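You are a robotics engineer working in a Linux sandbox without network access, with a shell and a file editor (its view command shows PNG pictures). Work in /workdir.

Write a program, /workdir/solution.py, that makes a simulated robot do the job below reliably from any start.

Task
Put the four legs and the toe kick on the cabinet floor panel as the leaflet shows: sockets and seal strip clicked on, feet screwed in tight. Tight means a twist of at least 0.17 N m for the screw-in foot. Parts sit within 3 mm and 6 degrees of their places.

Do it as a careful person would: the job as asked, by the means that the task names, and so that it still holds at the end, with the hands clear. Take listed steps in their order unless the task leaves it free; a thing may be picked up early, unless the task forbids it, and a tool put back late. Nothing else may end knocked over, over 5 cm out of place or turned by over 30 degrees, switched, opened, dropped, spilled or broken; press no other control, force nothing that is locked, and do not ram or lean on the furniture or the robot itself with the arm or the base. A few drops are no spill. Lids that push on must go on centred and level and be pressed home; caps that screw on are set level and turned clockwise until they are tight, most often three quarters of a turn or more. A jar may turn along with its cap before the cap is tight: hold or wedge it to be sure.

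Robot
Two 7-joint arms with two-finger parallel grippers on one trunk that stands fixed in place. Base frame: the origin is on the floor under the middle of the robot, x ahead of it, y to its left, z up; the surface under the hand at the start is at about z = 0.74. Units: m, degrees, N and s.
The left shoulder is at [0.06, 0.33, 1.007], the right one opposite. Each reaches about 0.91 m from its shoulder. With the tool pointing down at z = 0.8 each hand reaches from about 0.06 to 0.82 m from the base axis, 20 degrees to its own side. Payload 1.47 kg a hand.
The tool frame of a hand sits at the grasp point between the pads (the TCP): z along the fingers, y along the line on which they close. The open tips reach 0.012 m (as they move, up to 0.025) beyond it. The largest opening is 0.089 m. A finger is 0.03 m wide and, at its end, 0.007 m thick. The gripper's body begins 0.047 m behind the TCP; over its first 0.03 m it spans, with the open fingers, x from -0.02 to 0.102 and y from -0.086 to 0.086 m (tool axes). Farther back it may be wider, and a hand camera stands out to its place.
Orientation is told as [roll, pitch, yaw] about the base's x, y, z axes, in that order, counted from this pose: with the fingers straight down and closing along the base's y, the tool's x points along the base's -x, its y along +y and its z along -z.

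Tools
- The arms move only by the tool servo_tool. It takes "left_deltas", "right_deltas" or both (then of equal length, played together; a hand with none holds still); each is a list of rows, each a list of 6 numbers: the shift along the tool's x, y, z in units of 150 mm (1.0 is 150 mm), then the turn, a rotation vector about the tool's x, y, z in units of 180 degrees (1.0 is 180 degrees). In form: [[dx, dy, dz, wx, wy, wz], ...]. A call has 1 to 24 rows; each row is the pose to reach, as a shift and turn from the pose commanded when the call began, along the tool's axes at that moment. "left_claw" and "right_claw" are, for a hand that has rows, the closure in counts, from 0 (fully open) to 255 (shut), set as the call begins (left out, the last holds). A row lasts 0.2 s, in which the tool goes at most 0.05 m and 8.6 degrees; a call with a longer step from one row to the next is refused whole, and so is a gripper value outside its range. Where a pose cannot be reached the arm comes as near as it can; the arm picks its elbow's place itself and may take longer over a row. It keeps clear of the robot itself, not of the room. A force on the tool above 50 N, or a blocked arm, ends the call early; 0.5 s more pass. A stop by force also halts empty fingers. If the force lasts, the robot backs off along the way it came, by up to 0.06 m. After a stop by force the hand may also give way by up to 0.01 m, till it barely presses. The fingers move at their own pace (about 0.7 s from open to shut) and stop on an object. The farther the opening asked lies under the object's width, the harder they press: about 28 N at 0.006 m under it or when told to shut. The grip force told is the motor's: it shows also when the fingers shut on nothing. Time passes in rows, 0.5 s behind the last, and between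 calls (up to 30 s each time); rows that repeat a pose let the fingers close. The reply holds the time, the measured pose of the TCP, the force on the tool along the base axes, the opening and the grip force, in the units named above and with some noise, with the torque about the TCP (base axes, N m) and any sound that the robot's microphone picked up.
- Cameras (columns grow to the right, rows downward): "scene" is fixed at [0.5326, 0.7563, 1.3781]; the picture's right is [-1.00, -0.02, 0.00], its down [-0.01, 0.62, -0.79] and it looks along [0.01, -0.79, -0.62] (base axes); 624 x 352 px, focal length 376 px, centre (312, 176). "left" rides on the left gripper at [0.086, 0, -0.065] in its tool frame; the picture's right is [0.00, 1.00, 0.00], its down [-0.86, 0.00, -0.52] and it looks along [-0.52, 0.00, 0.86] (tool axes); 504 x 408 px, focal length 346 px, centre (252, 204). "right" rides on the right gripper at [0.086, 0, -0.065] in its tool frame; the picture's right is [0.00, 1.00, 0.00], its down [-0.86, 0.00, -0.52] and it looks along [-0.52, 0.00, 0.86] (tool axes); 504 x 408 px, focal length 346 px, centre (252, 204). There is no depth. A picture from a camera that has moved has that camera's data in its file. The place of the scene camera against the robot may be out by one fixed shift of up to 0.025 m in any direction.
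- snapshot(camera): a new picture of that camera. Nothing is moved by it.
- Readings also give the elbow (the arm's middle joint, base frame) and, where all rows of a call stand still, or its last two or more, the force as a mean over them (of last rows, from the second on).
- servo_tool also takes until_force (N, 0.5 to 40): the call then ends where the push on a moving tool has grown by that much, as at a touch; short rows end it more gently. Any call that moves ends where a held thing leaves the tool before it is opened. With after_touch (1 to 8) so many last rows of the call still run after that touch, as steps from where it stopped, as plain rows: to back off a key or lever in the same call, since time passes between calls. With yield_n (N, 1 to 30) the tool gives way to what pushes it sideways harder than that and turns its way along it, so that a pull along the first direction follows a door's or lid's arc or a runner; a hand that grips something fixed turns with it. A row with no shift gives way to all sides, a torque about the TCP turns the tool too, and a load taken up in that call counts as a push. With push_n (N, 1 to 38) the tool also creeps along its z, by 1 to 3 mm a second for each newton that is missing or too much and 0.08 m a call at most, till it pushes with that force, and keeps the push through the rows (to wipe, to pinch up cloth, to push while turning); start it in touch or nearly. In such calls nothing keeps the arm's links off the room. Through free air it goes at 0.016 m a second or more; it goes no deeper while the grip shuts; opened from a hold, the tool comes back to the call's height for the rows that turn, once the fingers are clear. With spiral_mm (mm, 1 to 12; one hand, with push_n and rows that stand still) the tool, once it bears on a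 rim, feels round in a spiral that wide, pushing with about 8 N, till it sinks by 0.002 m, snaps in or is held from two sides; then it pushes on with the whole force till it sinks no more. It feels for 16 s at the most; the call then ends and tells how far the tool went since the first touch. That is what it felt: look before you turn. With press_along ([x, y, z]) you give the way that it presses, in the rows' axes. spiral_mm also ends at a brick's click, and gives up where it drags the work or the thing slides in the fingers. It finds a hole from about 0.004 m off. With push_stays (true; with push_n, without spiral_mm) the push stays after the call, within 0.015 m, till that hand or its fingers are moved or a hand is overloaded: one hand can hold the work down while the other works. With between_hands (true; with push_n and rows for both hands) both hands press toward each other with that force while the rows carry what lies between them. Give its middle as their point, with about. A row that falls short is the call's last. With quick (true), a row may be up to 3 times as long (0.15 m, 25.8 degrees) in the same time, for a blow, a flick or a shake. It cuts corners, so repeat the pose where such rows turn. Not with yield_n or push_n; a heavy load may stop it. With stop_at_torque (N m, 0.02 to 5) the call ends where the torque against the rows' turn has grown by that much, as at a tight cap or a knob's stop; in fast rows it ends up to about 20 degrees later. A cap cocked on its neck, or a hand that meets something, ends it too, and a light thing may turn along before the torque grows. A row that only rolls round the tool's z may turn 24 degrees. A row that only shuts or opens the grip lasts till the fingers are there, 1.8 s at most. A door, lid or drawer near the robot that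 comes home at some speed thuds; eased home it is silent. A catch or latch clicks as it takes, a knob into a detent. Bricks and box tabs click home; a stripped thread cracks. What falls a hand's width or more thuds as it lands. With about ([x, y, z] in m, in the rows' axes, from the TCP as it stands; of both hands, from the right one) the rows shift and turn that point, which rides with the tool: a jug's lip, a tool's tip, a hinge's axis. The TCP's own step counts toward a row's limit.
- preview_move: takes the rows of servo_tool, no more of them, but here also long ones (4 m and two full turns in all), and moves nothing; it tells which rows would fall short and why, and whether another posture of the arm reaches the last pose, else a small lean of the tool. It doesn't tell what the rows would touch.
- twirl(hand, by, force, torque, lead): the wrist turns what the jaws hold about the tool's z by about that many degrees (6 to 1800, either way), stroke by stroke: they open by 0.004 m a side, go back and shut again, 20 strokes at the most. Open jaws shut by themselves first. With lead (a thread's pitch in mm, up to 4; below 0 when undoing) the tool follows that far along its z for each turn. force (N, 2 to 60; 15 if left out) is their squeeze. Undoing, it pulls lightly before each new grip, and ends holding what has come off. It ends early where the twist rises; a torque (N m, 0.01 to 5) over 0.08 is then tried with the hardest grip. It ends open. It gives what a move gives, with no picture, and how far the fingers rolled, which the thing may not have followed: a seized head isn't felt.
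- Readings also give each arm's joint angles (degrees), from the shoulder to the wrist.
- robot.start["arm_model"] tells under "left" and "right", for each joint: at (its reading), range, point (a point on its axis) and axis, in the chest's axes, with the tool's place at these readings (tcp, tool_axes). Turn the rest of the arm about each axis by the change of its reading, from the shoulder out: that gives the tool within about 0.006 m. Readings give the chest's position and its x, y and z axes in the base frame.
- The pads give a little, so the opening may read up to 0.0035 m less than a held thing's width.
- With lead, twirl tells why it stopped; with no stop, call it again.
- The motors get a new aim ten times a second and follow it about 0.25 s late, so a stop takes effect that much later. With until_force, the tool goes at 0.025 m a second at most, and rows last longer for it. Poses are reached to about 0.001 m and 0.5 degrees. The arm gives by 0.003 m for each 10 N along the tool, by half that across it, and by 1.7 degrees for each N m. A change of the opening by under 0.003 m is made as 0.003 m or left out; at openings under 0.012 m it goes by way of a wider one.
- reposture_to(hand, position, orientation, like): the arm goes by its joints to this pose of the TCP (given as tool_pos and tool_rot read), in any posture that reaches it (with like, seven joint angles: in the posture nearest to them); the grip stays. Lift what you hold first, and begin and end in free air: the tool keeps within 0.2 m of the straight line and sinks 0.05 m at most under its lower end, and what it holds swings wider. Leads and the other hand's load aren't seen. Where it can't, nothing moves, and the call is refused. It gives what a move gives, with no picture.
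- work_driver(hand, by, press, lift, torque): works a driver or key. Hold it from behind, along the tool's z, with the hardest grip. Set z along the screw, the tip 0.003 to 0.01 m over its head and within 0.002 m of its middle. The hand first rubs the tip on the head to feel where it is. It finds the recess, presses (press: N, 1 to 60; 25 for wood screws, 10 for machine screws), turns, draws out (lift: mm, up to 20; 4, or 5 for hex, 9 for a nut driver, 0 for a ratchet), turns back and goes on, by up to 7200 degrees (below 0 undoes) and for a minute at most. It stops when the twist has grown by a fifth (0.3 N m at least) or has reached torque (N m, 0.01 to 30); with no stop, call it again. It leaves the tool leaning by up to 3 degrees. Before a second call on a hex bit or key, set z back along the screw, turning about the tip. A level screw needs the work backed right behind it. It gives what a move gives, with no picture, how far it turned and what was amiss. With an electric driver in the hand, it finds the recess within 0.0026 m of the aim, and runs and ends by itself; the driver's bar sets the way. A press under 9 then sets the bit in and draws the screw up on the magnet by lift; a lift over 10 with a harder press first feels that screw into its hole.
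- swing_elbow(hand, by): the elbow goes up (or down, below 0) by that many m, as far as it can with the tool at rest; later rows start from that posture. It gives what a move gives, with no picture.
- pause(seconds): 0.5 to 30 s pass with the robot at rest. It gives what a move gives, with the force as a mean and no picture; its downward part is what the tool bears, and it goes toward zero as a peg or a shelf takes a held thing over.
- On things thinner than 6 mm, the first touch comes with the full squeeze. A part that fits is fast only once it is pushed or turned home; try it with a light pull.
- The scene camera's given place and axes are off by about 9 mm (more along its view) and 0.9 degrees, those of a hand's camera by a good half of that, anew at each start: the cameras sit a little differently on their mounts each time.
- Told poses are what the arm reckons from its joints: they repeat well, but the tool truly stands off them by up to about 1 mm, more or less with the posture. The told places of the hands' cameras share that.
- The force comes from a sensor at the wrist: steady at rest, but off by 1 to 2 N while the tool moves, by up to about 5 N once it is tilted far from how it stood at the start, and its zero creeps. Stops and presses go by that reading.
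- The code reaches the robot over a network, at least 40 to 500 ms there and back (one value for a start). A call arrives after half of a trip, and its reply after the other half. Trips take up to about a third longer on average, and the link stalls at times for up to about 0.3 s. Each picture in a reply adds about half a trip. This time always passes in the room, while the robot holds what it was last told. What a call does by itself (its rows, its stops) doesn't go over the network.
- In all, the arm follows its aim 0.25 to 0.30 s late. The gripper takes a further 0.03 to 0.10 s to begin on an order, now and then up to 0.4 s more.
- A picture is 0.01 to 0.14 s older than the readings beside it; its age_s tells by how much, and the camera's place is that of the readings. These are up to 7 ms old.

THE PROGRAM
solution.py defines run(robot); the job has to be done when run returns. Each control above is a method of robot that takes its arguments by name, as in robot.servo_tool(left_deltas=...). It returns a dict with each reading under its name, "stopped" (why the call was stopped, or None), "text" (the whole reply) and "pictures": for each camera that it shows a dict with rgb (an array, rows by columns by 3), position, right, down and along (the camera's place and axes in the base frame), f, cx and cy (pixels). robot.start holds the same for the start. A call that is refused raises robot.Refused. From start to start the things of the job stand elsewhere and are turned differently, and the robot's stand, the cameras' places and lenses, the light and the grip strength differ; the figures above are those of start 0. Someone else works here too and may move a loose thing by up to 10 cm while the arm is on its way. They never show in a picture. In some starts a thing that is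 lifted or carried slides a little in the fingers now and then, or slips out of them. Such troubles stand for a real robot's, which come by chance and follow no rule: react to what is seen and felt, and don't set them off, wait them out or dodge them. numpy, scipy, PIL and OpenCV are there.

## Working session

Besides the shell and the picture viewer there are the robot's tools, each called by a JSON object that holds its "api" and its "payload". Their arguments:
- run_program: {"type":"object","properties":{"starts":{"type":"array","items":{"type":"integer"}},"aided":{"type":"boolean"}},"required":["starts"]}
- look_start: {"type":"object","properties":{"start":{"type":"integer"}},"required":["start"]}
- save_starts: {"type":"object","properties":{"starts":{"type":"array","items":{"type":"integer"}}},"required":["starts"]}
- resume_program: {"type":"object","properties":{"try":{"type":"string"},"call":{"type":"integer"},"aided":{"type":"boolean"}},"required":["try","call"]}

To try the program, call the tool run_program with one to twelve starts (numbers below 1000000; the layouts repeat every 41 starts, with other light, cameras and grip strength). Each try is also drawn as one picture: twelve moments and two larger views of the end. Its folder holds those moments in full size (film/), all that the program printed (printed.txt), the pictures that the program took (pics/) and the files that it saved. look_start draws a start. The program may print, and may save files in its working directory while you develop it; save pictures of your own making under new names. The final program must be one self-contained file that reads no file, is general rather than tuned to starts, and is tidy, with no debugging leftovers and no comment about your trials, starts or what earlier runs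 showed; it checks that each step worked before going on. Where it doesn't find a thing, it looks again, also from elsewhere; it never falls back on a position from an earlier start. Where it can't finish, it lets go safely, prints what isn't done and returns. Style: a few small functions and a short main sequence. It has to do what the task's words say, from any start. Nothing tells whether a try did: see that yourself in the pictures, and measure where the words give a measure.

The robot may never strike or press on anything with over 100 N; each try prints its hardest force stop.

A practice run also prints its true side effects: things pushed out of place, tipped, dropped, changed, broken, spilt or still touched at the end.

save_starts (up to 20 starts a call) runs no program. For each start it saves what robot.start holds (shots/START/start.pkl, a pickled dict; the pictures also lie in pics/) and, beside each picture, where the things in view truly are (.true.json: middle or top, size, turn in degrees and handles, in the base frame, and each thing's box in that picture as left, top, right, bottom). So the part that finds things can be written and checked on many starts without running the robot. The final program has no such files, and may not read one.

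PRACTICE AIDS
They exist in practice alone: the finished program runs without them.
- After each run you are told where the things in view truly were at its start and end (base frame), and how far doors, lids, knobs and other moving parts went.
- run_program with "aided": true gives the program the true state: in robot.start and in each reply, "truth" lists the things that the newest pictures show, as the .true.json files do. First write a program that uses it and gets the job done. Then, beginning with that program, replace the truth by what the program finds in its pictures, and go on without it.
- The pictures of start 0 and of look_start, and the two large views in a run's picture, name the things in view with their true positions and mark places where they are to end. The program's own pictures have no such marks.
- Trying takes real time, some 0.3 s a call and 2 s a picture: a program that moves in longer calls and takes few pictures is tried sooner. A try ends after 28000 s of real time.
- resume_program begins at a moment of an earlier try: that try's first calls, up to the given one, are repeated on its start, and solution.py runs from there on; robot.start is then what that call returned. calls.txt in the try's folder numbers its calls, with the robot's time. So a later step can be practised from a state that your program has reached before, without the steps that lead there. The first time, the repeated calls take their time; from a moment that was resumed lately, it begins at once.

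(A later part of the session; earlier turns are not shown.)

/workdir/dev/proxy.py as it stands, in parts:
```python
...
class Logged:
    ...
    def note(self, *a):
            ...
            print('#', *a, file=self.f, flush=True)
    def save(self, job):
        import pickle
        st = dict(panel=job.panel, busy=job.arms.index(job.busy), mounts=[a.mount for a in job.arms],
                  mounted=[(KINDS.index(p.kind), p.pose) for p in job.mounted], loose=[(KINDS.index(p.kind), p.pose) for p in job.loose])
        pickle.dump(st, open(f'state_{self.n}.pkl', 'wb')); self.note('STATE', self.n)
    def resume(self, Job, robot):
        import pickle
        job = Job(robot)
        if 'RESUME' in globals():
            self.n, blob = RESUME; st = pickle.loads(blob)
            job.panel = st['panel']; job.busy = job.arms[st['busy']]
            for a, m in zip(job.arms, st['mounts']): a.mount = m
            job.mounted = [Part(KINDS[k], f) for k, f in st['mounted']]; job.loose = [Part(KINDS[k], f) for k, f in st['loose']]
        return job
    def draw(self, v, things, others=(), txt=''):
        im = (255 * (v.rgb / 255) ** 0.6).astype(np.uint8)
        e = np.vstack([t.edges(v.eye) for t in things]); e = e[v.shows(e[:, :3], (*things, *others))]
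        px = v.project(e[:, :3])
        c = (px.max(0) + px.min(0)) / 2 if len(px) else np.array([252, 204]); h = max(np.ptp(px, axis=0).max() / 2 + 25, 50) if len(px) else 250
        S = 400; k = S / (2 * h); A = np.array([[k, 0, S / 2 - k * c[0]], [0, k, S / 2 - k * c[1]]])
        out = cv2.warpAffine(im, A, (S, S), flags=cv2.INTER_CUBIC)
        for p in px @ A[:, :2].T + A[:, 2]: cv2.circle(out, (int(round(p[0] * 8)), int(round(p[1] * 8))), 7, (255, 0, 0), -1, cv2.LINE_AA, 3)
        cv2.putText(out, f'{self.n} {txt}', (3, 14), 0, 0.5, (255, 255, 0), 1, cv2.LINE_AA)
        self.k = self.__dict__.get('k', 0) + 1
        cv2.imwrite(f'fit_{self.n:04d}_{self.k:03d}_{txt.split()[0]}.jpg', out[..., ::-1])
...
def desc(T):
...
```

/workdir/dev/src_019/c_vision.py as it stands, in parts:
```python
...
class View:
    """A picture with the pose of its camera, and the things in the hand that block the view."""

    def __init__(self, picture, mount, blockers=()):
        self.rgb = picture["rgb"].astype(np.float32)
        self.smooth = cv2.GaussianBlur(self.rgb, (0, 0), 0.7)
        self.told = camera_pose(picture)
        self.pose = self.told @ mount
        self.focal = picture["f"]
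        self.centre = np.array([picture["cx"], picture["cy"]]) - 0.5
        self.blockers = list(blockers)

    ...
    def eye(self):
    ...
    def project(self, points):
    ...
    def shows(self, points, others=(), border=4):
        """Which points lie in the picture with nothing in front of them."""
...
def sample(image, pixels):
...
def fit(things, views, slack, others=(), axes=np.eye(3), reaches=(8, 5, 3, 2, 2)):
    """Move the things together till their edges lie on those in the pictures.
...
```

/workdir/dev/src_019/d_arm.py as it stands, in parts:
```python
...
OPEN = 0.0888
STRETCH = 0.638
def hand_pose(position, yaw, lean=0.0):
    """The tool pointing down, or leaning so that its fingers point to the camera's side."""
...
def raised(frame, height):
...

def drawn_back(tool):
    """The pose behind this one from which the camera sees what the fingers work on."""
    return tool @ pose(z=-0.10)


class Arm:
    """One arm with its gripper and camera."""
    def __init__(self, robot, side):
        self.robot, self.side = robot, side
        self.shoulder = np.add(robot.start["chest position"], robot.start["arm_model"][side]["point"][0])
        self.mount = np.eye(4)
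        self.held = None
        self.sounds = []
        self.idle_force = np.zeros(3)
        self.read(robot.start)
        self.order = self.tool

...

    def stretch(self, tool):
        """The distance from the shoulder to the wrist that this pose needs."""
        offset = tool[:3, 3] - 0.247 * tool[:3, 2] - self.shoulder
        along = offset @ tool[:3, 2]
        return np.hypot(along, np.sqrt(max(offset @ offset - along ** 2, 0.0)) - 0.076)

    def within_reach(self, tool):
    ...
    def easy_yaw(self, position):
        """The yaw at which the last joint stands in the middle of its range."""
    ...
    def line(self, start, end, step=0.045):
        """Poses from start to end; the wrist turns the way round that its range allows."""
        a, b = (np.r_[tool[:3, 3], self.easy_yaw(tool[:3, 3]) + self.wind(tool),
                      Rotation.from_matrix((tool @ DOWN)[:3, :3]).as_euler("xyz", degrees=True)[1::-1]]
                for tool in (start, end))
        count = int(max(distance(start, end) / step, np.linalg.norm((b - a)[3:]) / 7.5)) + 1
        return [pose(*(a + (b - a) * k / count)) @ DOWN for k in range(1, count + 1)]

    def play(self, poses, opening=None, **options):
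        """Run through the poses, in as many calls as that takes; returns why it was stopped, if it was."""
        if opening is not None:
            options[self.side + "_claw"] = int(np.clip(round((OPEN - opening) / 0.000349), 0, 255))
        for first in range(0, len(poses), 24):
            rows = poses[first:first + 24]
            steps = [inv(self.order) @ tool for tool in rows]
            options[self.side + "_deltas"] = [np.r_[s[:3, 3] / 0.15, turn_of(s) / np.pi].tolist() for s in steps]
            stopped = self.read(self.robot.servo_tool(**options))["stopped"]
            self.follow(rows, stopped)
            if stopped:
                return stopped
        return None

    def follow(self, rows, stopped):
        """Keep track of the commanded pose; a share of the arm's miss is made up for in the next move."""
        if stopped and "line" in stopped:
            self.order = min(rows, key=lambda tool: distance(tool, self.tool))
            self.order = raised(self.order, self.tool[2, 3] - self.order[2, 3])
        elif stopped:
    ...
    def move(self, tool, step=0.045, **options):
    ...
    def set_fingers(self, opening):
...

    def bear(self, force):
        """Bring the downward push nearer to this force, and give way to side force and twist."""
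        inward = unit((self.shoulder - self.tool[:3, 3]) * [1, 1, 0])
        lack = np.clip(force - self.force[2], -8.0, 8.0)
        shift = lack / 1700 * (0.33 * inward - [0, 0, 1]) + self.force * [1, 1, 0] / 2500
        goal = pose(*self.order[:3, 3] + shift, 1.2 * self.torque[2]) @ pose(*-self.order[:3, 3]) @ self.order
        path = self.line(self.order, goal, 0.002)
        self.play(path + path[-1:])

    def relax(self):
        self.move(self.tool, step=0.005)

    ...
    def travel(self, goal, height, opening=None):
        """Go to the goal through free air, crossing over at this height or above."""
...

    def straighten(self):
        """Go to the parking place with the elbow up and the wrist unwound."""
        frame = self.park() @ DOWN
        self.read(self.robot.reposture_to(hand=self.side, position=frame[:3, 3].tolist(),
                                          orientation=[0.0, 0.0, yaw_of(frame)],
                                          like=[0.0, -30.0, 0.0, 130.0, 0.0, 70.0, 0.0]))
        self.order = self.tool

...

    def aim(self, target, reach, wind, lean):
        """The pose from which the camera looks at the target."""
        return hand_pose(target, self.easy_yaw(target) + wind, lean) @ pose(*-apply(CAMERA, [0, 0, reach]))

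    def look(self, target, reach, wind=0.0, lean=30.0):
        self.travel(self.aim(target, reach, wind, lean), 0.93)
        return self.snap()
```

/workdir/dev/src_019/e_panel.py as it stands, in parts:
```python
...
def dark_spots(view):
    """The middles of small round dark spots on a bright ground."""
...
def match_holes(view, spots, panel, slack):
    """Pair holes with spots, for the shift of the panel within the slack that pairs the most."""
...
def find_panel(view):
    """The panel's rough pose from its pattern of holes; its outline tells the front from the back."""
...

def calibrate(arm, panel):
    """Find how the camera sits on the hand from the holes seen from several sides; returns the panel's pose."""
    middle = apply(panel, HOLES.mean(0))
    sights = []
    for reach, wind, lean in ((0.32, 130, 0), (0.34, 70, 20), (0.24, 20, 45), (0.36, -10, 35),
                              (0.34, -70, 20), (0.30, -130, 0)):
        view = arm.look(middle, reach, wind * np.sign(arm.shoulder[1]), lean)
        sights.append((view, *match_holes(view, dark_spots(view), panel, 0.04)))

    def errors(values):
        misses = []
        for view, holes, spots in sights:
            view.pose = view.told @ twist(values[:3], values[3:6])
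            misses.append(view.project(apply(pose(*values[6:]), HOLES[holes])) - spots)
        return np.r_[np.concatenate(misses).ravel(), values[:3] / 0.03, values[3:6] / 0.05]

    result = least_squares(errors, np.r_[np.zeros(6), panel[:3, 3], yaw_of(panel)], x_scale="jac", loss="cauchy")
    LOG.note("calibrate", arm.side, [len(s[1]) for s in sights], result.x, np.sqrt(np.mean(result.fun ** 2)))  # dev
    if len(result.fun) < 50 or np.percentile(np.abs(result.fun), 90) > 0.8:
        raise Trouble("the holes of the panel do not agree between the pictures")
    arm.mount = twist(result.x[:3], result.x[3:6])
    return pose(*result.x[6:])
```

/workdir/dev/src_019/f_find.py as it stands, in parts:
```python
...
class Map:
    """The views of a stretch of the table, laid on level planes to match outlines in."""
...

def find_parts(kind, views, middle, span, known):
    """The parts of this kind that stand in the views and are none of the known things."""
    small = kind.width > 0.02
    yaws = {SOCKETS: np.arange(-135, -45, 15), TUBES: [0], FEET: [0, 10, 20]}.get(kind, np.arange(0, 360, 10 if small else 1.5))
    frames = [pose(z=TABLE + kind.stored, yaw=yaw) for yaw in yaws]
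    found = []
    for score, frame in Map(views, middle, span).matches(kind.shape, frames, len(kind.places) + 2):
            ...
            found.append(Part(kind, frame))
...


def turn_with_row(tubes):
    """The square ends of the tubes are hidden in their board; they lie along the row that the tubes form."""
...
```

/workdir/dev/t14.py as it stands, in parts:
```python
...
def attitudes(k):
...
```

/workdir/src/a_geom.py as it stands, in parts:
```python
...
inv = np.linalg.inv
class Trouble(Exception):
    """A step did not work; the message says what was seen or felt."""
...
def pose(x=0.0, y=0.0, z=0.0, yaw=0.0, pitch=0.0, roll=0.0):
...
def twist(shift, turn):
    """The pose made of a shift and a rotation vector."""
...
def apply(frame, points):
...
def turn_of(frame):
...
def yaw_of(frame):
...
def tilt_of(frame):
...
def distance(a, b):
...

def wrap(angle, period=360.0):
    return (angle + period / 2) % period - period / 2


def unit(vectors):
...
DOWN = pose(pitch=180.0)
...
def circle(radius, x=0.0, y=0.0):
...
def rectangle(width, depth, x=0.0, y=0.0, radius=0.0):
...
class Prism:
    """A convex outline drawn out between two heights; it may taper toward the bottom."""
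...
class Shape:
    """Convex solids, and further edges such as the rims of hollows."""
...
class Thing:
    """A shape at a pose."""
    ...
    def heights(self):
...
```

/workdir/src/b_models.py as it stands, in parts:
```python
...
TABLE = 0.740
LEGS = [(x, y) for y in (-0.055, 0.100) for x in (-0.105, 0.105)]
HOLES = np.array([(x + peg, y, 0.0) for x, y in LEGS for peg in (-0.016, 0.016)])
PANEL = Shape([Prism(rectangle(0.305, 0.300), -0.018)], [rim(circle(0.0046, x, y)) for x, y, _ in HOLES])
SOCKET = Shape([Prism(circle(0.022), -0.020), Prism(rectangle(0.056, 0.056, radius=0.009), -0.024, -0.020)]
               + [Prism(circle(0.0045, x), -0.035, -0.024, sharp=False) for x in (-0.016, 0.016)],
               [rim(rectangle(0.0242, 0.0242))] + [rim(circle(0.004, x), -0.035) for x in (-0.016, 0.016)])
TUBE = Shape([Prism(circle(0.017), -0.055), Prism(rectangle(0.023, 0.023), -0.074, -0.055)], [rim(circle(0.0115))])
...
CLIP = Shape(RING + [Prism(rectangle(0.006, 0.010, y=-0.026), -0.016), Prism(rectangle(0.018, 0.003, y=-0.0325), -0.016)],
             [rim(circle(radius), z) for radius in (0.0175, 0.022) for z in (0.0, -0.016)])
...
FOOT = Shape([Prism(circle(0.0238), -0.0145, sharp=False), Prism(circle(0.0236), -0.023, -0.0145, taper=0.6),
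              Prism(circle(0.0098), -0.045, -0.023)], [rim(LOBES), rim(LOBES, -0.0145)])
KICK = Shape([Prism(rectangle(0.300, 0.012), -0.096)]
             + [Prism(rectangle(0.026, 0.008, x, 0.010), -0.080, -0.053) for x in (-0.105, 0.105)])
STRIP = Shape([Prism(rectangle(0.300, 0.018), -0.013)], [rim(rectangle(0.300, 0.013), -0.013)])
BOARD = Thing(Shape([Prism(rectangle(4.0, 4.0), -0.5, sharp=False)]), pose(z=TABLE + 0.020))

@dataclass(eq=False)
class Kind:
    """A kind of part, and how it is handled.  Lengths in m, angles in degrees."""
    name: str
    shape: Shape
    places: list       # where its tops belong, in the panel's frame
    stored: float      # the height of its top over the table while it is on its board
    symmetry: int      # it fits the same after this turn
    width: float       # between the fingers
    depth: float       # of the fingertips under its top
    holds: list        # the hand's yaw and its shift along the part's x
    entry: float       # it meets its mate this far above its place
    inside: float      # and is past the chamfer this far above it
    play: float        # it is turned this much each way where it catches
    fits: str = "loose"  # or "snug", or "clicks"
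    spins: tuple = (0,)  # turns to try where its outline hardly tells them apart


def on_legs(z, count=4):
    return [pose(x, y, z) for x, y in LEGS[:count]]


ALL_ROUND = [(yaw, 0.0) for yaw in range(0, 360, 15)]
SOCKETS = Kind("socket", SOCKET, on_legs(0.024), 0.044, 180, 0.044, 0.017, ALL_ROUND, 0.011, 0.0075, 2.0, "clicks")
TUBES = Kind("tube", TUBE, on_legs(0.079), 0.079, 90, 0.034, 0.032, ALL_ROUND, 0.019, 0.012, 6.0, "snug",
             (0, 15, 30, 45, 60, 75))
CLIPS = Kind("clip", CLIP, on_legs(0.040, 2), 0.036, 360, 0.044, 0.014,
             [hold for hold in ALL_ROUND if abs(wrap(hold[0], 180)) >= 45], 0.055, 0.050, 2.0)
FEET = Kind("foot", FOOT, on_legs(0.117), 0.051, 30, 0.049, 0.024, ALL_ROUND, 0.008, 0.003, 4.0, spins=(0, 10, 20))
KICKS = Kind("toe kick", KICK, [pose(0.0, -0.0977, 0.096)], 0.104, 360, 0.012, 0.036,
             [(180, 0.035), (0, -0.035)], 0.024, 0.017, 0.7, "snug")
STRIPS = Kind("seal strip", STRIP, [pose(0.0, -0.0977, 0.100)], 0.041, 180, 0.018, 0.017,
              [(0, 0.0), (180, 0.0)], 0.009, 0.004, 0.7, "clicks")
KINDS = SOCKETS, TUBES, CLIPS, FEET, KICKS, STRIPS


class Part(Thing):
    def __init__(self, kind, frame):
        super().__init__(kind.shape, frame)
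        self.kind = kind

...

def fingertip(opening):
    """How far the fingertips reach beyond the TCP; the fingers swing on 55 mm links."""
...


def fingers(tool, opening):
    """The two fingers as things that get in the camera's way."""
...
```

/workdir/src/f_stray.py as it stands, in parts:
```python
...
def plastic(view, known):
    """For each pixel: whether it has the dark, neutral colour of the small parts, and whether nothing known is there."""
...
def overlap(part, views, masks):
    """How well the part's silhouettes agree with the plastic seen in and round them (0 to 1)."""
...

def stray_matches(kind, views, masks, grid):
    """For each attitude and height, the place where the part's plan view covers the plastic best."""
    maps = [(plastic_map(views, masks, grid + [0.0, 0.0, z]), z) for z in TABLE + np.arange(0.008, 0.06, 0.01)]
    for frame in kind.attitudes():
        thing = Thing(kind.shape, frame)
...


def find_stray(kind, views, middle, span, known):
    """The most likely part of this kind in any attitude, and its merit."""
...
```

```bash
cd /workdir; mkdir -p dev/src_020; cp src/* dev/src_020/
python3 - <<'E'
import re
p='src/a_geom.py'; s=open(p).read()
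s=s.replace('''def wrap(angle, period=360.0):''','''def angle_between(a, b):
    return np.degrees(np.linalg.norm(turn_of(inv(a) @ b)))


def wrap(angle, period=360.0):''')
open(p,'w').write(s)

p='src/b_models.py'; s=open(p).read()
a=s.index('@dataclass'); b=s.index('def fingertip')
s=s[:a]+'''@dataclass(eq=False)
class Kind:
    """A kind of part, and how it is handled.  Lengths in m, angles in degrees, forces in N."""
    name: str
    shape: Shape
    places: list            # where its tops belong, in the panel's frame
    stored: float           # the height of its top over the table while it is on its board
    symmetry: int           # it fits the same after this turn
    width: float            # between the fingers
    depth: float            # of the fingertips under its top
    holds: list             # the yaws of the hand on it
    entry: float            # it meets its mate this far above its place
    inside: float           # and is past the chamfer this far above it
    play: float             # it is turned this much each way where it catches
    push: tuple             # the least and the most that it is pushed home with
    probe: float = 8.0      # the push with which it feels for the way in
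    leeway: float = 0.003   # it is put right where it sits farther aside than this
    clicks: bool = False
    long: bool = False
    likes: tuple = ()       # motions after which its outline looks much the same
    handles: tuple = ()     # where a second hand holds it, closing along y
    handle_width: float = 0.0


def on_legs(z, count=4):
    return [pose(x, y, z) for x, y in LEGS[:count]]


def spun(yaws, z=0.0):
    return [pose(z=z, yaw=yaw) for yaw in yaws]


ALL_ROUND = range(0, 360, 15)
SHIFTS = [pose(x) for x in np.arange(-0.096, 0.1, 0.008)]
SOCKETS = Kind("socket", SOCKET, on_legs(0.024), stored=0.044, symmetry=180, width=0.044, depth=0.017, holds=ALL_ROUND,
               entry=0.011, inside=0.0075, play=2.0, push=(38, 38), clicks=True,
               handles=spun((0, 90), -0.024), handle_width=0.056)
TUBES = Kind("tube", TUBE, on_legs(0.079), stored=0.079, symmetry=90, width=0.034, depth=0.032, holds=ALL_ROUND,
             entry=0.019, inside=0.012, play=6.0, push=(10, 38), likes=spun(range(15, 90, 15)),
             handles=spun(range(0, 180, 15), -0.050), handle_width=0.034)
CLIPS = Kind("clip", CLIP, on_legs(0.040, 2), stored=0.036, symmetry=360, width=0.044, depth=0.014,
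             holds=[yaw for yaw in ALL_ROUND if abs(wrap(yaw, 180)) >= 45],
             entry=0.055, inside=0.050, play=2.0, push=(1.5, 20))
FEET = Kind("foot", FOOT, on_legs(0.117), stored=0.051, symmetry=30, width=0.049, depth=0.024, holds=ALL_ROUND,
            entry=0.008, inside=0.003, play=4.0, push=(1.5, 10), likes=spun((10, 20)),
            handles=spun(range(0, 180, 15), -0.037), handle_width=0.0196)
KICKS = Kind("toe kick", KICK, [pose(0.0, -0.0977, 0.096)], stored=0.104, symmetry=360, width=0.012, depth=0.036,
             holds=(0, 180), entry=0.024, inside=0.017, play=0.7, push=(5, 15), probe=2.5, leeway=0.0015,
             long=True, likes=SHIFTS)
STRIPS = Kind("seal strip", STRIP, [pose(0.0, -0.0977, 0.100)], stored=0.041, symmetry=180, width=0.018, depth=0.017,
              holds=(0, 180), entry=0.009, inside=0.004, play=0.7, push=(38, 38), clicks=True, long=True, likes=SHIFTS,
              handles=[pose(x, 0.0, -0.0065, roll=roll) for x in (-0.055, 0.055) for roll in (0, 90)], handle_width=0.016)
KINDS = SOCKETS, TUBES, CLIPS, FEET, KICKS, STRIPS


class Part(Thing):
    """A part of some kind; it is astray where it is neither on its board nor mounted."""

    def __init__(self, kind, frame, astray=False):
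        super().__init__(kind.shape, frame)
        self.kind, self.astray = kind, astray

    def moved(self, motion):
        return Part(self.kind, motion @ self.pose, self.astray)


def near(things, frame):
    return [thing for thing in things if thing.gap(frame[None, :3, 3]) < 0.13 and thing.pose is not frame]


'''+s[b:]
open(p,'w').write(s)

p='src/c_vision.py'; s=open(p).read()
s=s.replace('def __init__(self, picture, mount, blockers=()):','def __init__(self, picture, mount, blockers=(), white=None):')
s=s.replace('self.blockers = list(blockers)','self.blockers, self.white = list(blockers), white')
s=s.rstrip('\n')+'''


def best_fit(kind, frames, views, slack, others=(), axes=np.eye(3), likes=True):
    """The best of the fits that start at these poses; poses that only look like them have to be clearly better."""
    fits = []
    for frame, (index, like) in itertools.product(frames, enumerate([np.eye(4), *kind.likes * likes])):
        frame, support = fit([Part(kind, frame @ like)], views, slack, others, axes)
        fits.append((support - 0.03 * bool(index), frame, support))
    return max(fits, key=lambda result: result[0])[1:]


'''
open(p,'w').write(s)

p='src/d_arm.py'; s=open(p).read()
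s=s.replace('''def drawn_back(tool):''','''def lifted(tool, height):
    """The pose that is higher up in the plane between the fingers."""
    return tool @ pose(*height * unit(tool[2, :3] * [1, 0, 1]))


def drawn_back(tool):''')
a=s.index("        self.mount = np.eye(4)"); b=s.index("    def stretch(")
s=s[:a]+'''        self.mount, self.white = np.eye(4), None
        self.held, self.gripped, self.origin = None, 0.0, None
        self.clicked = False
        self.idle_force = np.zeros(3)
        self.read(robot.start)
        self.order = self.tool

    def read(self, reply):
        self.tool = pose(*reply[self.side + "_tool_pos"], *reply[self.side + "_tool_rot"][::-1]) @ DOWN
        self.force = reply[self.side + "_contact_force"] - self.idle_force
        self.torque = np.array(reply[self.side + "_ft_torque"])
        self.opening = reply[self.side + "_grip_width"]
        self.clicked |= any(sound in str(reply.get("heard")) for sound in ("snap", "click"))

    def call(self, control, **arguments):
        """Use one of the robot's controls; returns why it was stopped, if it was."""
        try:
            reply = getattr(self.robot, control)(**arguments)
        except self.robot.Refused as refusal:
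            raise Trouble(f"{control} was refused: {refusal}") from None
        self.read(reply)
        if self.held and (self.opening < self.gripped - 0.007 or "left the tool" in str(reply["stopped"])):
            part, self.held, self.order = self.held, None, self.tool
            raise Trouble(f"the {part.kind.name} slipped out of the fingers")
        return reply["stopped"]

'''+s[b:]
s=s.replace('''        a, b = (np.r_[tool[:3, 3], self.easy''','''        if distance(start, end) < 0.12 and angle_between(start, end) < 7.5:
            change, count = inv(start) @ end, int(distance(start, end) / step) + 1
            return [start @ twist(change[:3, 3] * k / count, turn_of(change) * k / count) for k in range(1, count + 1)]
        a, b = (np.r_[tool[:3, 3], self.easy''')
s=s.replace('''stopped = self.read(self.robot.servo_tool(**options))["stopped"]''','''stopped = self.call("servo_tool", **options)''')
a=s.index("    def bear("); b=s.index("    def relax(")
s=s[:a]+'''    def bear(self, force, over):
        """Bring the downward push nearer to this force; keep over that pose, but give way to side force and twist."""
        lack = np.clip(force - self.force[2], -8.0, 8.0) / 1700
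        sag = 0.33 * lack * unit((self.shoulder - self.tool[:3, 3])[:2]) * (self.force[2] > 2.0)
        aside = sag + self.force[:2] / 2500 + 0.3 * (over - self.tool)[:2, 3]
        goal = pose(*self.order[:3, 3] + [*aside, -lack], 1.2 * self.torque[2]) @ pose(*-self.order[:3, 3]) @ self.order
        path = self.line(self.order, goal, 0.002)
        self.play(path + path[-1:])

'''+s[b:]
a=s.index("    def straighten("); b=s.index("    def aim(")
s=s[:a]+'''    def swing_to(self, tool):
        """Go to this pose by the joints, with the elbow up and the wrist unwound."""
        frame = tool @ DOWN
        self.call("reposture_to", hand=self.side, position=frame[:3, 3].tolist(),
                  orientation=Rotation.from_matrix(frame[:3, :3]).as_euler("xyz", degrees=True).tolist(),
                  like=[0.0, -30.0, 0.0, 130.0, 0.0, 70.0, 0.0])
        self.order = self.tool

    def load(self):
        """The held part where it is now."""
        return self.held.moved(self.tool)

    def snap(self):
        """Come to rest in free air and take a picture."""
        self.call("pause", seconds=0.5)
        self.idle_force += self.force
        self.force = np.zeros(3)
        picture = self.robot.snapshot(camera=self.side)["pictures"][self.side]
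        return View(picture, self.mount, fingers(self.tool, self.opening), self.white)

'''+s[b:]
a=s.index("    def look(")
s=s[:a]+'''    def sight(self, part, tool):
        """The pose to measure a part from: behind the grip, or across a long part with both its ends in view."""
        if not part.kind.long:
            return drawn_back(tool)
        middle = part.pose[:3, 3]
        wind = wrap(yaw_of(part.pose) + 90.0 - self.easy_yaw(middle), 180.0)
        return self.aim(middle, 0.27, wind, 15.0)


'''
open(p,'w').write(s)

p='src/e_panel.py'; s=open(p).read()
s=s.replace('''def calibrate(arm, panel):
    """Find how the camera sits on the hand from the holes seen from several sides; returns the panel's pose."""
    middle = apply(panel, HOLES.mean(0))
    sights = []
    for reach, wind, lean in ((0.32, 130, 0), (0.34, 70, 20), (0.24, 20, 45), (0.36, -10, 35),
                              (0.34, -70, 20), (0.30, -130, 0)):
        view = arm.look(middle, reach, wind * np.sign(arm.shoulder[1]), lean)
        sights.append((view, *match_holes(view, dark_spots(view), panel, 0.04)))
''','''def calibrate(arm, panel, views):
    """Find how the camera sits on the hand from the holes seen from several sides; returns the panel's pose."""
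    sights = [(view, *match_holes(view, dark_spots(view), panel, 0.04)) for view in views]
''')
s=s.replace('''        raise Trouble("the holes of the panel do not agree between the pictures")
    arm.mount = twist(result.x[:3], result.x[3:6])
    return pose(*result.x[6:])
''','''        return None
    panel = pose(*result.x[6:])
    face = apply(panel, np.c_[np.vstack([circle(0.06), circle(0.12)]), np.zeros(72)])
    colours = np.vstack([sample(view.smooth, view.project(face))[view.shows(face)] for view in views])
    arm.mount, arm.white = twist(result.x[:3], result.x[3:6]), np.percentile(colours, 70, axis=0)
    return panel
''')
open(p,'w').write(s)

p='src/f_find.py'; s=open(p).read()
a=s.index("def find_parts("); b=s.index("def turn_with_row")
s=s[:a]+'''def find_standing(kind, area, known):
    """The parts of this kind that stand upright in the mapped area and are none of the known things."""
    yaws = {SOCKETS: np.arange(-135, -45, 15), TUBES: [0], FEET: [0, 10, 20]}.get(kind, np.arange(0, 360, 1.5 if kind.long else 10))
    found = []
    for score, frame in area.matches(kind.shape, spun(yaws, TABLE + kind.stored), len(kind.places) + 2):
        frame, support = fit([Part(kind, frame)], area.views, (0.003, 0.003, 0.002, 0, 0, 5), [BOARD])
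        LOG.note("candidate", kind.name, desc(frame), round(score, 2), round(support, 2))  # dev
        if 2 * score + support > 1.3 and all(distance(frame, other.pose) > 0.03 for other in known + found):
            found.append(Part(kind, turn_brackets(frame, area.views) if kind is KICKS else frame))
    return found


def turn_brackets(kick, views):
    """The toe kick's pose, turned so that its brackets are on the side where the pictures are dark."""
    def brightness(frame):
        brackets = apply(frame, [(x, 0.012, -0.058) for x in (-0.11, -0.1, 0.1, 0.11)])
        return sum(sample(view.smooth, view.project(brackets)).sum() for view in views)

    return min(kick, kick @ pose(yaw=180.0), key=brightness)


'''+s[b:]
open(p,'w').write(s)

p='src/f_stray.py'; s=open(p).read()
s=s.replace('''def stray_matches(''','''def attitudes(kind):
    """The ways in which a dark part may lie."""
    if kind is STRIPS:
        return [pose(yaw=yaw, roll=roll) for yaw in range(0, 180, 3) for roll in (0, 90, 180)]
    spins = {SOCKETS: range(0, 180, 30), TUBES: (0, 45), FEET: (0,), CLIPS: range(0, 360, 30)}.get(kind, ())
    return [pose(yaw=yaw, roll=tilt) @ pose(yaw=spin) for tilt in np.arange(0, 91 if kind is CLIPS else 181, 22.5)
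            for yaw in range(0, 360, 20 if 0 < tilt < 180 else 360) for spin in spins]


def stray_matches(''')
s=s.replace('kind.attitudes()','attitudes(kind)')
a=s.index("def find_stray(")
s=s[:a]+'''def find_strays(kind, area, known, hints):
    """The poses that a part of this kind may have in the area, in any attitude or at the hints, with their merits."""
    masks = [plastic(view, known) for view in area.views]
    matches = sorted(stray_matches(kind, area.views, masks, area.grid), key=lambda match: -match[0])
    for frame in hints + [frame for _, frame in matches[:50]]:
        frame, support = fit([Part(kind, frame)], area.views, (0.004, 0.004, 0.005, 10, 10, 10), near(known, frame))
        part = Part(kind, frame, astray=True)
        if part.heights()[0] > TABLE - 0.005:
            yield support + (support if kind is KICKS else overlap(part, area.views, masks)), part


'''
open(p,'w').write(s)
E
cat > src/g_plan.py <<'E'
# ---------------------------------------------------------------- choosing the hand and the grip

LEANS = (0, 7, 14, 21, 28)
SPREAD = 0.018


@dataclass
class Way:
    """How a part gets to its place: the arm that puts it there, its hold, and where it takes the part from."""
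    cost: float
    arm: Arm = None
    hold: np.ndarray = None
    place: np.ndarray = None
    source: object = None


def grip(kind, yaw, lean):
    """The tool's pose in the frame of the part that it holds."""
    height = 0.009 * np.sin(np.radians(lean)) - kind.depth / 2
    return hand_pose([0.0, 0.0, height], yaw, lean) @ pose(z=kind.depth / 2 - fingertip(kind.width))


def hand_points(opening):
    """Points on the fingertips, the fingers, the gripper's body and the camera, in the tool's frame."""
    tip, side = fingertip(opening), opening / 2
    rings = [(0.010, side, tip), (0.010, side + 0.008, tip), (0.016, side + 0.013, tip - 0.025),
             (0.016, side + 0.030, -0.025)] + [(0.020, y, -0.047) for y in np.linspace(0.01, side + 0.042, 5)]
    points = [(a * x, b * y, z) for x, y, z in rings for a in (-1, 0, 1) for b in (-1, 1)]
    return np.array(points + [(x, y, -0.047) for x in (0.04, 0.06, 0.08, 0.102) for y in (-0.02, 0.0, 0.02)])


def strain(arm, tool, width, obstacles):
    """How awkward this pose is for the arm and the open hand; infinite where it will not do."""
    stretch, wind, slant = arm.stretch(raised(tool, 0.025)), abs(arm.wind(tool)), abs(tool[2, 1])
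    if stretch > STRETCH - 0.004 or wind > 150 or slant > 0.4 or tilt_of(tool @ DOWN) > 42:
        return np.inf
    points = apply(tool, hand_points(width + SPREAD))
    gap = min([points[12:, 2].min() - TABLE - 0.020] + [thing.gap(points) for thing in obstacles])
    if gap < 0.003:
        return np.inf
    excess = np.maximum([(stretch - 0.59) / 0.03, (wind - 100) / 40, (0.015 - gap) / 0.008, slant / 0.15], 0.0)
    return excess @ excess


def taking(job, arm, part, hold, width):
    """The cost of taking a loose part with this hold; what has been tried before costs more."""
    tool = part.pose @ hold
    tries = sum(distance(tool, tried) < 0.008 and angle_between(tool, tried) < 25 for tried in job.tried)
    return 3.0 * tries + strain(arm, tool, width, near(job.things(), part.pose))


def turned_places(kind, place):
    return [place @ turn for turn in spun(range(0, 360, kind.symmetry))]


def putting(job, arm, kind, place, hold):
    """The cost of putting a part in its place with this hold, and the best of the turns that it fits in."""
    around = near(job.things(), job.panel @ place)
    inward = unit(job.panel[:3, 3] - (job.panel @ place)[:3, 3])
    tools = [(job.panel @ turned @ hold, turned) for turned in turned_places(kind, place)]
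    return min(((strain(arm, tool, kind.width, around) + 0.5 * (1 + tool[:3, 0] @ inward), turned)
                for tool, turned in tools), key=lambda option: option[0])


def best_way(job, kind, place, sources):
    """The cheapest way to this place; sources(arm, hold) gives where the part can come from, with the costs."""
    best = Way(np.inf)
    for lean, arm, yaw in itertools.product(LEANS, job.arms, kind.holds):
        hold, base = grip(kind, yaw, lean), lean / 7.0 + 0.3 * (arm is not job.busy)
        if base < best.cost:
            cost, turned = putting(job, arm, kind, place, hold)
            for more, source in sources(arm, hold) if base + cost < best.cost else ():
                if base + cost + more < best.cost:
                    best = Way(base + cost + more, arm, hold, turned, source)
    return best


def possible_ways(job, kind, sources):
    """A way for each vacant place that has one, the hardest first."""
    ways = [best_way(job, kind, place, sources) for place in job.vacant(kind)]
    return sorted((way for way in ways if way.cost < np.inf), key=lambda way: -way.cost)


E
cat > src/h_job.py <<'E'
# ---------------------------------------------------------------- the state of the work

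class Job:
    """What is known about the work: the panel, the parts on it, and the loose parts."""

    def __init__(self, robot):
        self.arms = [Arm(robot, side) for side in ("left", "right")]
        self.busy = self.arms[0]
        self.panel = self.middle = None
        self.mounted, self.loose, self.tried = [], [], []

    def assembly(self):
        return [Thing(PANEL, self.panel)] + [part.moved(self.panel) for part in self.mounted]

    def things(self):
        return [part.moved(self.panel) for part in self.mounted] + self.loose

    def other(self, arm):
        return self.arms[arm is self.arms[0]]

    def vacant(self, kind):
        return [place for place in kind.places
                if not any(part.kind is kind and distance(part.pose, place) < 0.03 for part in self.mounted)]

    def missing(self, kind):
        return len(self.vacant(kind)) - sum(part.kind is kind for part in self.loose)

    def go(self, arm, goal, opening=None):
        """Take this arm to the goal over everything on the table, after the other has made room."""
        if arm is not self.busy:
            self.park()
            self.busy = arm
        hang = arm.tool[2, 3] - arm.load().heights()[0] if arm.held else 0.0
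        top = max([TABLE + KICKS.stored] + [part.heights()[1] for part in self.things()])
        arm.travel(goal, top + max(hang, 0.025) + 0.03, opening)

    def park(self):
        self.go(self.busy, self.busy.park())
        self.busy.swing_to(self.busy.park())

    def look(self, arm, tool):
        self.go(arm, tool, None if arm.held else OPEN)
        return arm.snap()

    def look_round(self, arm, target, stances):
        side = np.sign(arm.shoulder[1])
        return [self.look(arm, arm.aim(target, reach, wind * side, lean)) for reach, wind, lean in stances]


# ---------------------------------------------------------------- finding out where everything is

PANEL_SPOTS = (0.54, 0.02), (0.44, 0.0), (0.60, 0.12), (0.58, -0.12), (0.42, 0.12), (0.42, -0.12)
CALIBRATION = (0.32, 130, 0), (0.34, 70, 20), (0.24, 20, 45), (0.36, -10, 35), (0.34, -70, 20), (0.30, -130, 0)
OVERVIEW = (0.40, -70, 25), (0.40, 0, 15), (0.40, 70, 15)
BOARDS = {0.31: (SOCKETS, CLIPS, KICKS), -0.31: (TUBES, FEET, STRIPS)}
FARTHER = (0.13, 0.16), (0.13, -0.16), (0.0, 0.50), (0.0, -0.50)


def set_up(job):
    """Let each hand find the panel and calibrate its camera on it."""
    for arm in job.arms:
        arm.swing_to(arm.park())
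    for arm in job.arms:
        for x, y in PANEL_SPOTS:
            panel = find_panel(job.look(arm, arm.aim(np.array([x, y, TABLE]), 0.46, 20.0, 30.0)))
            if panel is not None:
                panel = calibrate(arm, panel, job.look_round(arm, apply(panel, HOLES.mean(0)), CALIBRATION))
            if panel is not None:
                break
        else:
            raise Trouble("the floor panel was not found")
        job.panel, job.middle = panel, panel[:3, 3] - [0.015, 0.0, 0.0]


def overview(job, x, y):
    middle = job.middle + [x, y, 0.0]
    return Map(job.look_round(job.arms[y < 0] if y else job.busy, middle, OVERVIEW), middle, 0.30)


def follow_panel(job, area):
    """Find the panel again; it may have been moved."""
    turns = spun(yaw_of(job.panel) + np.arange(-40, 41, 2), job.panel[2, 3])
    fits = []
    for job.panel in [job.panel] + [frame for _, frame in area.matches(PANEL, turns, 2)]:
        fits.append(fit(job.assembly(), area.views, (0.004, 0.004, 0.001, 0, 0, 2)))
    job.panel = max(fits, key=lambda result: result[1])[0]
    LOG.note("follow", [(desc(f), round(s, 2)) for f, s in fits])  # dev


def search(job, areas):
    """Look through the areas for the parts that are missing, standing at first and then in any attitude."""
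    for kind, area in itertools.product(KINDS, areas):
        if job.missing(kind):
            job.loose += find_standing(kind, area, job.things())[:job.missing(kind)]
    for kind in KINDS[::-1]:
        hints = [job.panel @ raised(place, height) for place in job.vacant(kind) for height in (0.0, kind.entry)]
        for _ in range(job.missing(kind)):
            merit, part = max((stray for area in areas for stray in find_strays(kind, area, job.things(), hints)),
                              key=lambda stray: stray[0], default=(0.0, None))
            LOG.note("stray", kind.name, round(merit, 2), part and desc(part.pose), part and round(tilt_of(part.pose)))  # dev
            if merit < 1.15:
                break
            job.loose.append(part)


def take_stock(job):
    """Find the panel and all loose parts: on their boards, or wherever they have got to."""
    job.loose = []
    areas = [overview(job, 0.0, 0.0)]
    follow_panel(job, areas[0])
    for y, kinds in sorted(BOARDS.items(), key=lambda board: -board[0] * job.busy.shoulder[1]):
        areas.append(overview(job, 0.0, y))
        for kind in filter(job.missing, kinds):
            job.loose += find_standing(kind, areas[-1], job.things())[:job.missing(kind)]
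    turn_with_row([part for part in job.loose if part.kind is TUBES])
    search(job, areas)
    for x, y in FARTHER:
        if any(map(job.missing, KINDS)):
            search(job, [overview(job, x, y)])
    for part in job.loose:
        part.astray |= np.abs(apply(inv(job.panel), part.pose[:3, 3])).max() < 0.16


# ---------------------------------------------------------------- measuring from close by

def measure_loose(job, part, view):
    others = near(job.things(), part.pose) + [BOARD] * (not part.astray)
    slack = (0.002, 0.002, 0.002, 3, 3, 3) if part.astray else (0.003, 0.003, 0.001, 0, 0, 3)
    frame, support = best_fit(part.kind, [part.pose], [view], slack, others)
    LOG.note("loose", part.kind.name, desc(inv(part.pose) @ frame), round(support, 2))  # dev
    LOG.draw(view, [Part(part.kind, frame)], others, "loose %.2f" % support)  # dev
    if support < 0.25 or distance(frame, part.pose) > 0.012:
        raise Trouble(f"the {part.kind.name} is not where it was")
    part.pose = frame


def measure_held(arm, view):
    """Fit the held part, which may have slid or turned between the fingers."""
    kind, load = arm.held.kind, arm.load()
    slack = (0.0001, 0.0002, 0.001, 0.1, 0.2, 0.1) if kind.long else (0.002, 0.001, 0.002, 0.5, 2, 0.2 if kind is CLIPS else 10)
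    options = dict(views=[view], slack=slack, axes=arm.tool[:3, :3], likes=not kind.long)
    frame, support = best_fit(kind, [load.pose, raised(load.pose, -0.003)], **options)
    if support < 0.6 or kind.long or load.astray:
        pivot = arm.tool @ pose(z=fingertip(kind.width) - kind.depth / 2)
        slips = [np.eye(4)] if kind.long else [pose(x, pitch=pitch) for x in (-0.005, 0.0, 0.005) for pitch in range(-16, 17, 8)]
        drops = np.arange(0.004 if kind.long else -0.008, kind.depth, 0.004)
        wide = best_fit(kind, [raised(pivot @ slip @ inv(pivot) @ load.pose, -drop) for slip in slips for drop in drops], **options)
        LOG.note("held-wide", round(support, 2), round(wide[1], 2), desc(inv(frame) @ wide[0]))  # dev
        if wide[1] > support + (0.1 if kind.long else 0.05):
            frame, support = wide
    LOG.note("held", kind.name, "in tool", desc(inv(arm.tool) @ frame @ DOWN), "moved", desc(inv(load.pose) @ frame), round(support, 2))  # dev
    LOG.draw(view, [Part(kind, frame)], [], "held %.2f" % support)  # dev
    if support < 0.3:
        raise Trouble(f"the {kind.name} is not seen between the fingers")
    arm.held.pose = inv(arm.tool) @ frame


def measure_panel(job, arm, view):
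    """Fit the panel with all that is on it; returns its pose as this view has it."""
    others = job.loose + ([arm.load()] if arm.held else [])
    frame, support = fit(job.assembly(), [view], (0.003, 0.003, 0.001, 0.1, 0.1, 1), others)
    if support < 0.55:
        wide = fit(job.assembly(), [view], (0.01, 0.01, 0.001, 0.1, 0.1, 3), others, reaches=(20, 14, 8, 5, 3, 2, 2))
        LOG.note("wide", round(support, 2), round(wide[1], 2))  # dev
        frame, support = max((frame, support), wide, key=lambda result: result[1])
    LOG.note("panel", desc(frame), round(support, 2))  # dev
    LOG.draw(view, [Thing(PANEL, frame)] + [part.moved(frame) for part in job.mounted], others, "panel %.2f" % support)  # dev
    if support < 0.4:
        raise Trouble("the panel is not where it was")
    job.panel = pose(*frame[:3, 3], yaw_of(frame))
    return frame


def measure_goal(job, arm, view, kind, place):
    """Where a part has to go, from the panel and from the part that takes it."""
    panel = measure_panel(job, arm, view)
    goal = pose(*(panel @ place)[:3, 3], yaw_of(panel @ place))
    mate = {TUBES: SOCKETS, CLIPS: TUBES, FEET: TUBES, STRIPS: KICKS}.get(kind)
    parts = [part.moved(panel) for part in job.mounted]
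    for part in parts:
        if part.kind is mate and np.linalg.norm((part.pose - goal)[:2, 3]) < 0.02:
            frame = part.pose
            if arm.held and not kind.long:
                others = [arm.load()] + near(parts, part.pose)
                frame, support = fit([part], [view], (0.001, 0.001, 0.0003, 0, 0, 0.5), others, reaches=(3, 2, 2))
                LOG.note("mate", desc(inv(part.pose) @ frame), round(support, 2))  # dev
            goal = pose(*frame[:2, 3], goal[2, 3], yaw_of(goal) + wrap(yaw_of(frame) - yaw_of(goal), 90.0))
    return goal


def measure_placed(job, view, part, goal):
    """Fit a part that should be at its goal; returns how far it is off that."""
    others = [thing for thing in job.things() if distance(thing.pose, part.pose) > 1e-6]
    frame, support = best_fit(part.kind, [goal, part.pose], [view], (0.002, 0.002, 0.001, 0.5, 0.5, 3), others)
    LOG.note("check", part.kind.name, desc(inv(goal) @ frame), round(support, 2))  # dev
    LOG.draw(view, [Part(part.kind, frame)], others, "check %.2f" % support)  # dev
    if support < 0.3 or tilt_of(frame) > 6.0:
        raise Trouble(f"the {part.kind.name} is not seen in its place")
    part.pose = frame
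    return inv(goal) @ frame


E
cat > src/i_steps.py <<'E'
# ---------------------------------------------------------------- handling the parts

def grasp(job, arm, part, hold, width):
    """Come down round a loose part and shut the fingers on it."""
    tool = part.pose @ hold
    job.tried.append(tool)
    tips = apply(tool, [0.0, 0.0, fingertip(width)])
    job.go(arm, lifted(tool, part.heights()[1] - tips[2] + 0.01), width + SPREAD)
    if arm.move(tool, step=0.005, until_force=6):
        if distance(arm.tool, tool) > 0.007:
            raise Trouble(f"the fingers met something on the way down to the {part.kind.name}")
        tool = lifted(arm.tool, fingertip(width) - fingertip(width + SPREAD) + 0.001)
    arm.move(tool)
    shut_on(arm, part, width)
    job.loose.remove(part)


def shut_on(arm, part, width):
    arm.set_fingers(0.0)
    if abs(arm.opening - width) > 0.005:
        raise Trouble(f"the fingers shut to {arm.opening:.3f} m on the {part.kind.name}")
    arm.held, arm.gripped, arm.origin = part.moved(inv(arm.tool)), arm.opening, arm.tool
    if not part.astray:
        arm.held.pose[1, 3] = 0.0


def pick(job, arm, part, hold, width):
    measure_loose(job, part, job.look(arm, arm.sight(part, part.pose @ hold)))
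    grasp(job, arm, part, hold, width)
    if arm.move(arm.within_reach(raised(arm.order, 0.025)), step=0.005, until_force=40):
        raise Trouble(f"the {part.kind.name} is stuck")


def release(job, arm):
    part, arm.held = arm.load(), None
    job.loose.append(part)
    arm.set_fingers(arm.opening + SPREAD)
    arm.move(arm.within_reach(lifted(arm.order, part.kind.depth + 0.008)), step=0.01)
    return part


def gap(arm, goal):
    """How far the held part is above its goal."""
    return arm.load().pose[2, 3] - goal[2, 3]


def lead_in(arm, goal):
    """Lower the held part into its mate; where it catches, turn it a little under a light push."""
    kind = arm.held.kind
    tool = goal @ inv(arm.held.pose)
    arm.move(raised(tool, kind.entry + 0.004), step=0.015)
    arm.move(raised(tool, kind.entry + 0.002))
    arm.move(raised(tool, kind.inside - 0.003), step=0.0015, until_force=min(3.0, kind.probe))
    LOG.note("off", desc(inv(goal) @ arm.load().pose))  # dev
    for turn in (0.0, 0.0, kind.play, -2 * kind.play):
        if gap(arm, goal) < kind.inside:
            break
        arm.bear(kind.probe, tool)
        if turn:
            arm.turn(goal[:3, 3], turn, kind.play / 6, stop_at_torque=0.2)
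        LOG.note("off", desc(inv(goal) @ arm.load().pose))  # dev
    return gap(arm, goal) < kind.inside


def push_home(arm, goal):
    """Push the held part down, step by step, till it clicks or is at its place."""
    least, most = arm.held.kind.push
    if gap(arm, goal) > 0.008:
        arm.move(raised(arm.order, 0.002 - gap(arm, goal)), step=0.004, until_force=6)
    for _ in range(16):
        if arm.clicked or arm.force[2] > most or gap(arm, goal) < (0.003 if arm.force[2] > least else -0.008):
            break
        arm.bear(arm.force[2] + (3.0 if least < 8 else 6.0), goal @ inv(arm.held.pose))
    LOG.note("off", desc(inv(goal) @ arm.load().pose), "F %.0f" % arm.force[2])  # dev
    arm.relax()


def feel_in(arm, goal, radius):
    """Try to get the held part in at its goal, and then round about that."""
    kind = arm.held.kind
    arm.move(raised(goal @ inv(arm.held.pose), kind.entry + 0.025))
    if arm.move(raised(arm.order, -0.018), step=0.005, until_force=8):
        return False
    arm.clicked = False
    for x, y in [(0.0, 0.0), *circle(np.full(6, radius))]:
        if lead_in(arm, goal @ pose(x, y)):
            return True
        arm.move(raised(arm.tool, 0.006), step=0.005)
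    return False


def seat(job, arm, place, hold):
    """Put the held part in its place; where it does not go in, look again.  Returns the place as it was turned."""
    kind = arm.held.kind
    for radius in (0.002, 0.0012, 0.003, 0.002):
        view = job.look(arm, drawn_back(job.panel @ place @ hold))
        measure_held(arm, view)
        place = min(turned_places(kind, place), key=lambda turned: angle_between(job.panel @ turned, arm.load().pose))
        goal = measure_goal(job, arm, view, kind, place)
        if feel_in(arm, goal, radius):
            push_home(arm, goal)
            return place
        if kind is SOCKETS:
            place = turn_pegs(job, arm, place)
        hold = inv(arm.held.pose)
    raise Trouble(f"the {kind.name} does not go in")


def turn_pegs(job, arm, place):
    """A socket's pegs are hidden under its square plate: take them to stand the other way, if the arm can."""
    held = arm.held.pose @ pose(yaw=90.0)
    cost, turned = putting(job, arm, SOCKETS, place, inv(held))
    if cost == np.inf:
        return place
    arm.held.pose = held
    return turned


def press(arm, part, hold):
    """Press on the top of a part with the fingertips."""
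    tool = raised(part.pose @ hold, part.kind.depth)
    arm.move(raised(tool, 0.01), opening=max(part.kind.width - 0.014, 0.0))
    arm.move(raised(tool, -0.004), step=0.002, until_force=4)
    for _ in range(12):
        if not arm.clicked and arm.force[2] < part.kind.push[1] + 2:
            arm.bear(arm.force[2] + 6.0, tool)
    arm.move(raised(tool, 0.02), step=0.005)


def mend(job, arm, part, hold, goal):
    """Take hold of a part that does not sit well, ease it over to its goal and push it home."""
    grasp(job, arm, part, hold, part.kind.width)
    arm.move(raised(arm.order, 0.002), step=0.001)
    arm.move(raised(goal @ inv(arm.held.pose), gap(arm, goal)), step=0.001)
    push_home(arm, goal)
    part = release(job, arm)
    if part.kind.push[0] > 8 and not arm.clicked:
        press(arm, part, hold)
    return part


def settle(job, arm, part, place, hold):
    """Look at a part that was just let go, and mend its seat till it is right."""
    kind = part.kind
    for leeway, nudge in (kind.leeway, 0.0), (kind.leeway, 0.0015), (0.0025, -0.0015), (0.003, None):
        view = job.look(arm, arm.sight(part, job.panel @ place @ hold))
        goal = measure_goal(job, arm, view, kind, place)
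        off = measure_placed(job, view, part, goal)
        straight = kind.symmetry < 180 or abs(yaw_of(off)) < 2.5
        if np.hypot(*off[:2, 3]) < leeway and abs(off[2, 3]) < 0.0025 and straight and (arm.clicked or not kind.clicks):
            job.loose.remove(part)
            job.mounted.append(Part(kind, place if kind in (SOCKETS, TUBES) else inv(job.panel) @ part.pose))
            return job.mounted[-1]
        LOG.note("MEND", kind.name, arm.clicked)  # dev
        if nudge is not None:
            part = mend(job, arm, part, hold, goal @ pose(nudge * kind.clicks))
    raise Trouble(f"the {kind.name} does not sit right in its place")


E
cat > src/j_hand.py <<'E'
# ---------------------------------------------------------------- righting a fallen part between the two hands

BODY = Shape([Prism(rectangle(0.122, 0.150, 0.041), -0.100, -0.047), Prism(circle(np.full(12, 0.05)), -0.200, -0.077)])
MEETING = [pose(x, 0.0, 1.03, pitch=pitch) for pitch in (0, -25, 25, -50) for x in (0.45, 0.38)]


def handle_holds(part):
    """The holds from above on the handles of a fallen part."""
    kind = part.kind
    for handle, turn, lean in itertools.product(kind.handles, (0, 180), (0, 15, -15)):
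        frame = part.pose @ handle
        x, y, z = frame[:3, 1]
        level = pose(*frame[:3, 3], np.degrees(np.arctan2(-x, y)), roll=np.degrees(np.arcsin(np.clip(z, -1.0, 1.0))))
        yield inv(part.pose) @ level @ hand_pose([0.0, 0.0, 0.0], turn, lean) @ pose(z=0.008 - fingertip(kind.handle_width))


def hands_gap(kind, giving, taking_hold):
    """The least room between the hand that gives a part and the hand that takes it."""
    hands = [fingers(hold, width + SPREAD / 2) + [Thing(BODY, hold)]
             for hold, width in ((giving, kind.handle_width), (taking_hold, kind.width))]
    return min(thing.gap(np.vstack([apply(piece.pose, prism.rims[::3, :3]) for piece in other for prism in piece.shape.prisms]))
               for hand, other in (hands, hands[::-1]) for thing in hand)


def handover_ways(job, part):
    """The ways in which one hand lifts the part by a handle and the other takes it by its top."""
    kind, lifts = part.kind, {}
    for arm in job.arms:
        options = [(taking(job, job.other(arm), part, hold, kind.handle_width), hold) for hold in handle_holds(part)]
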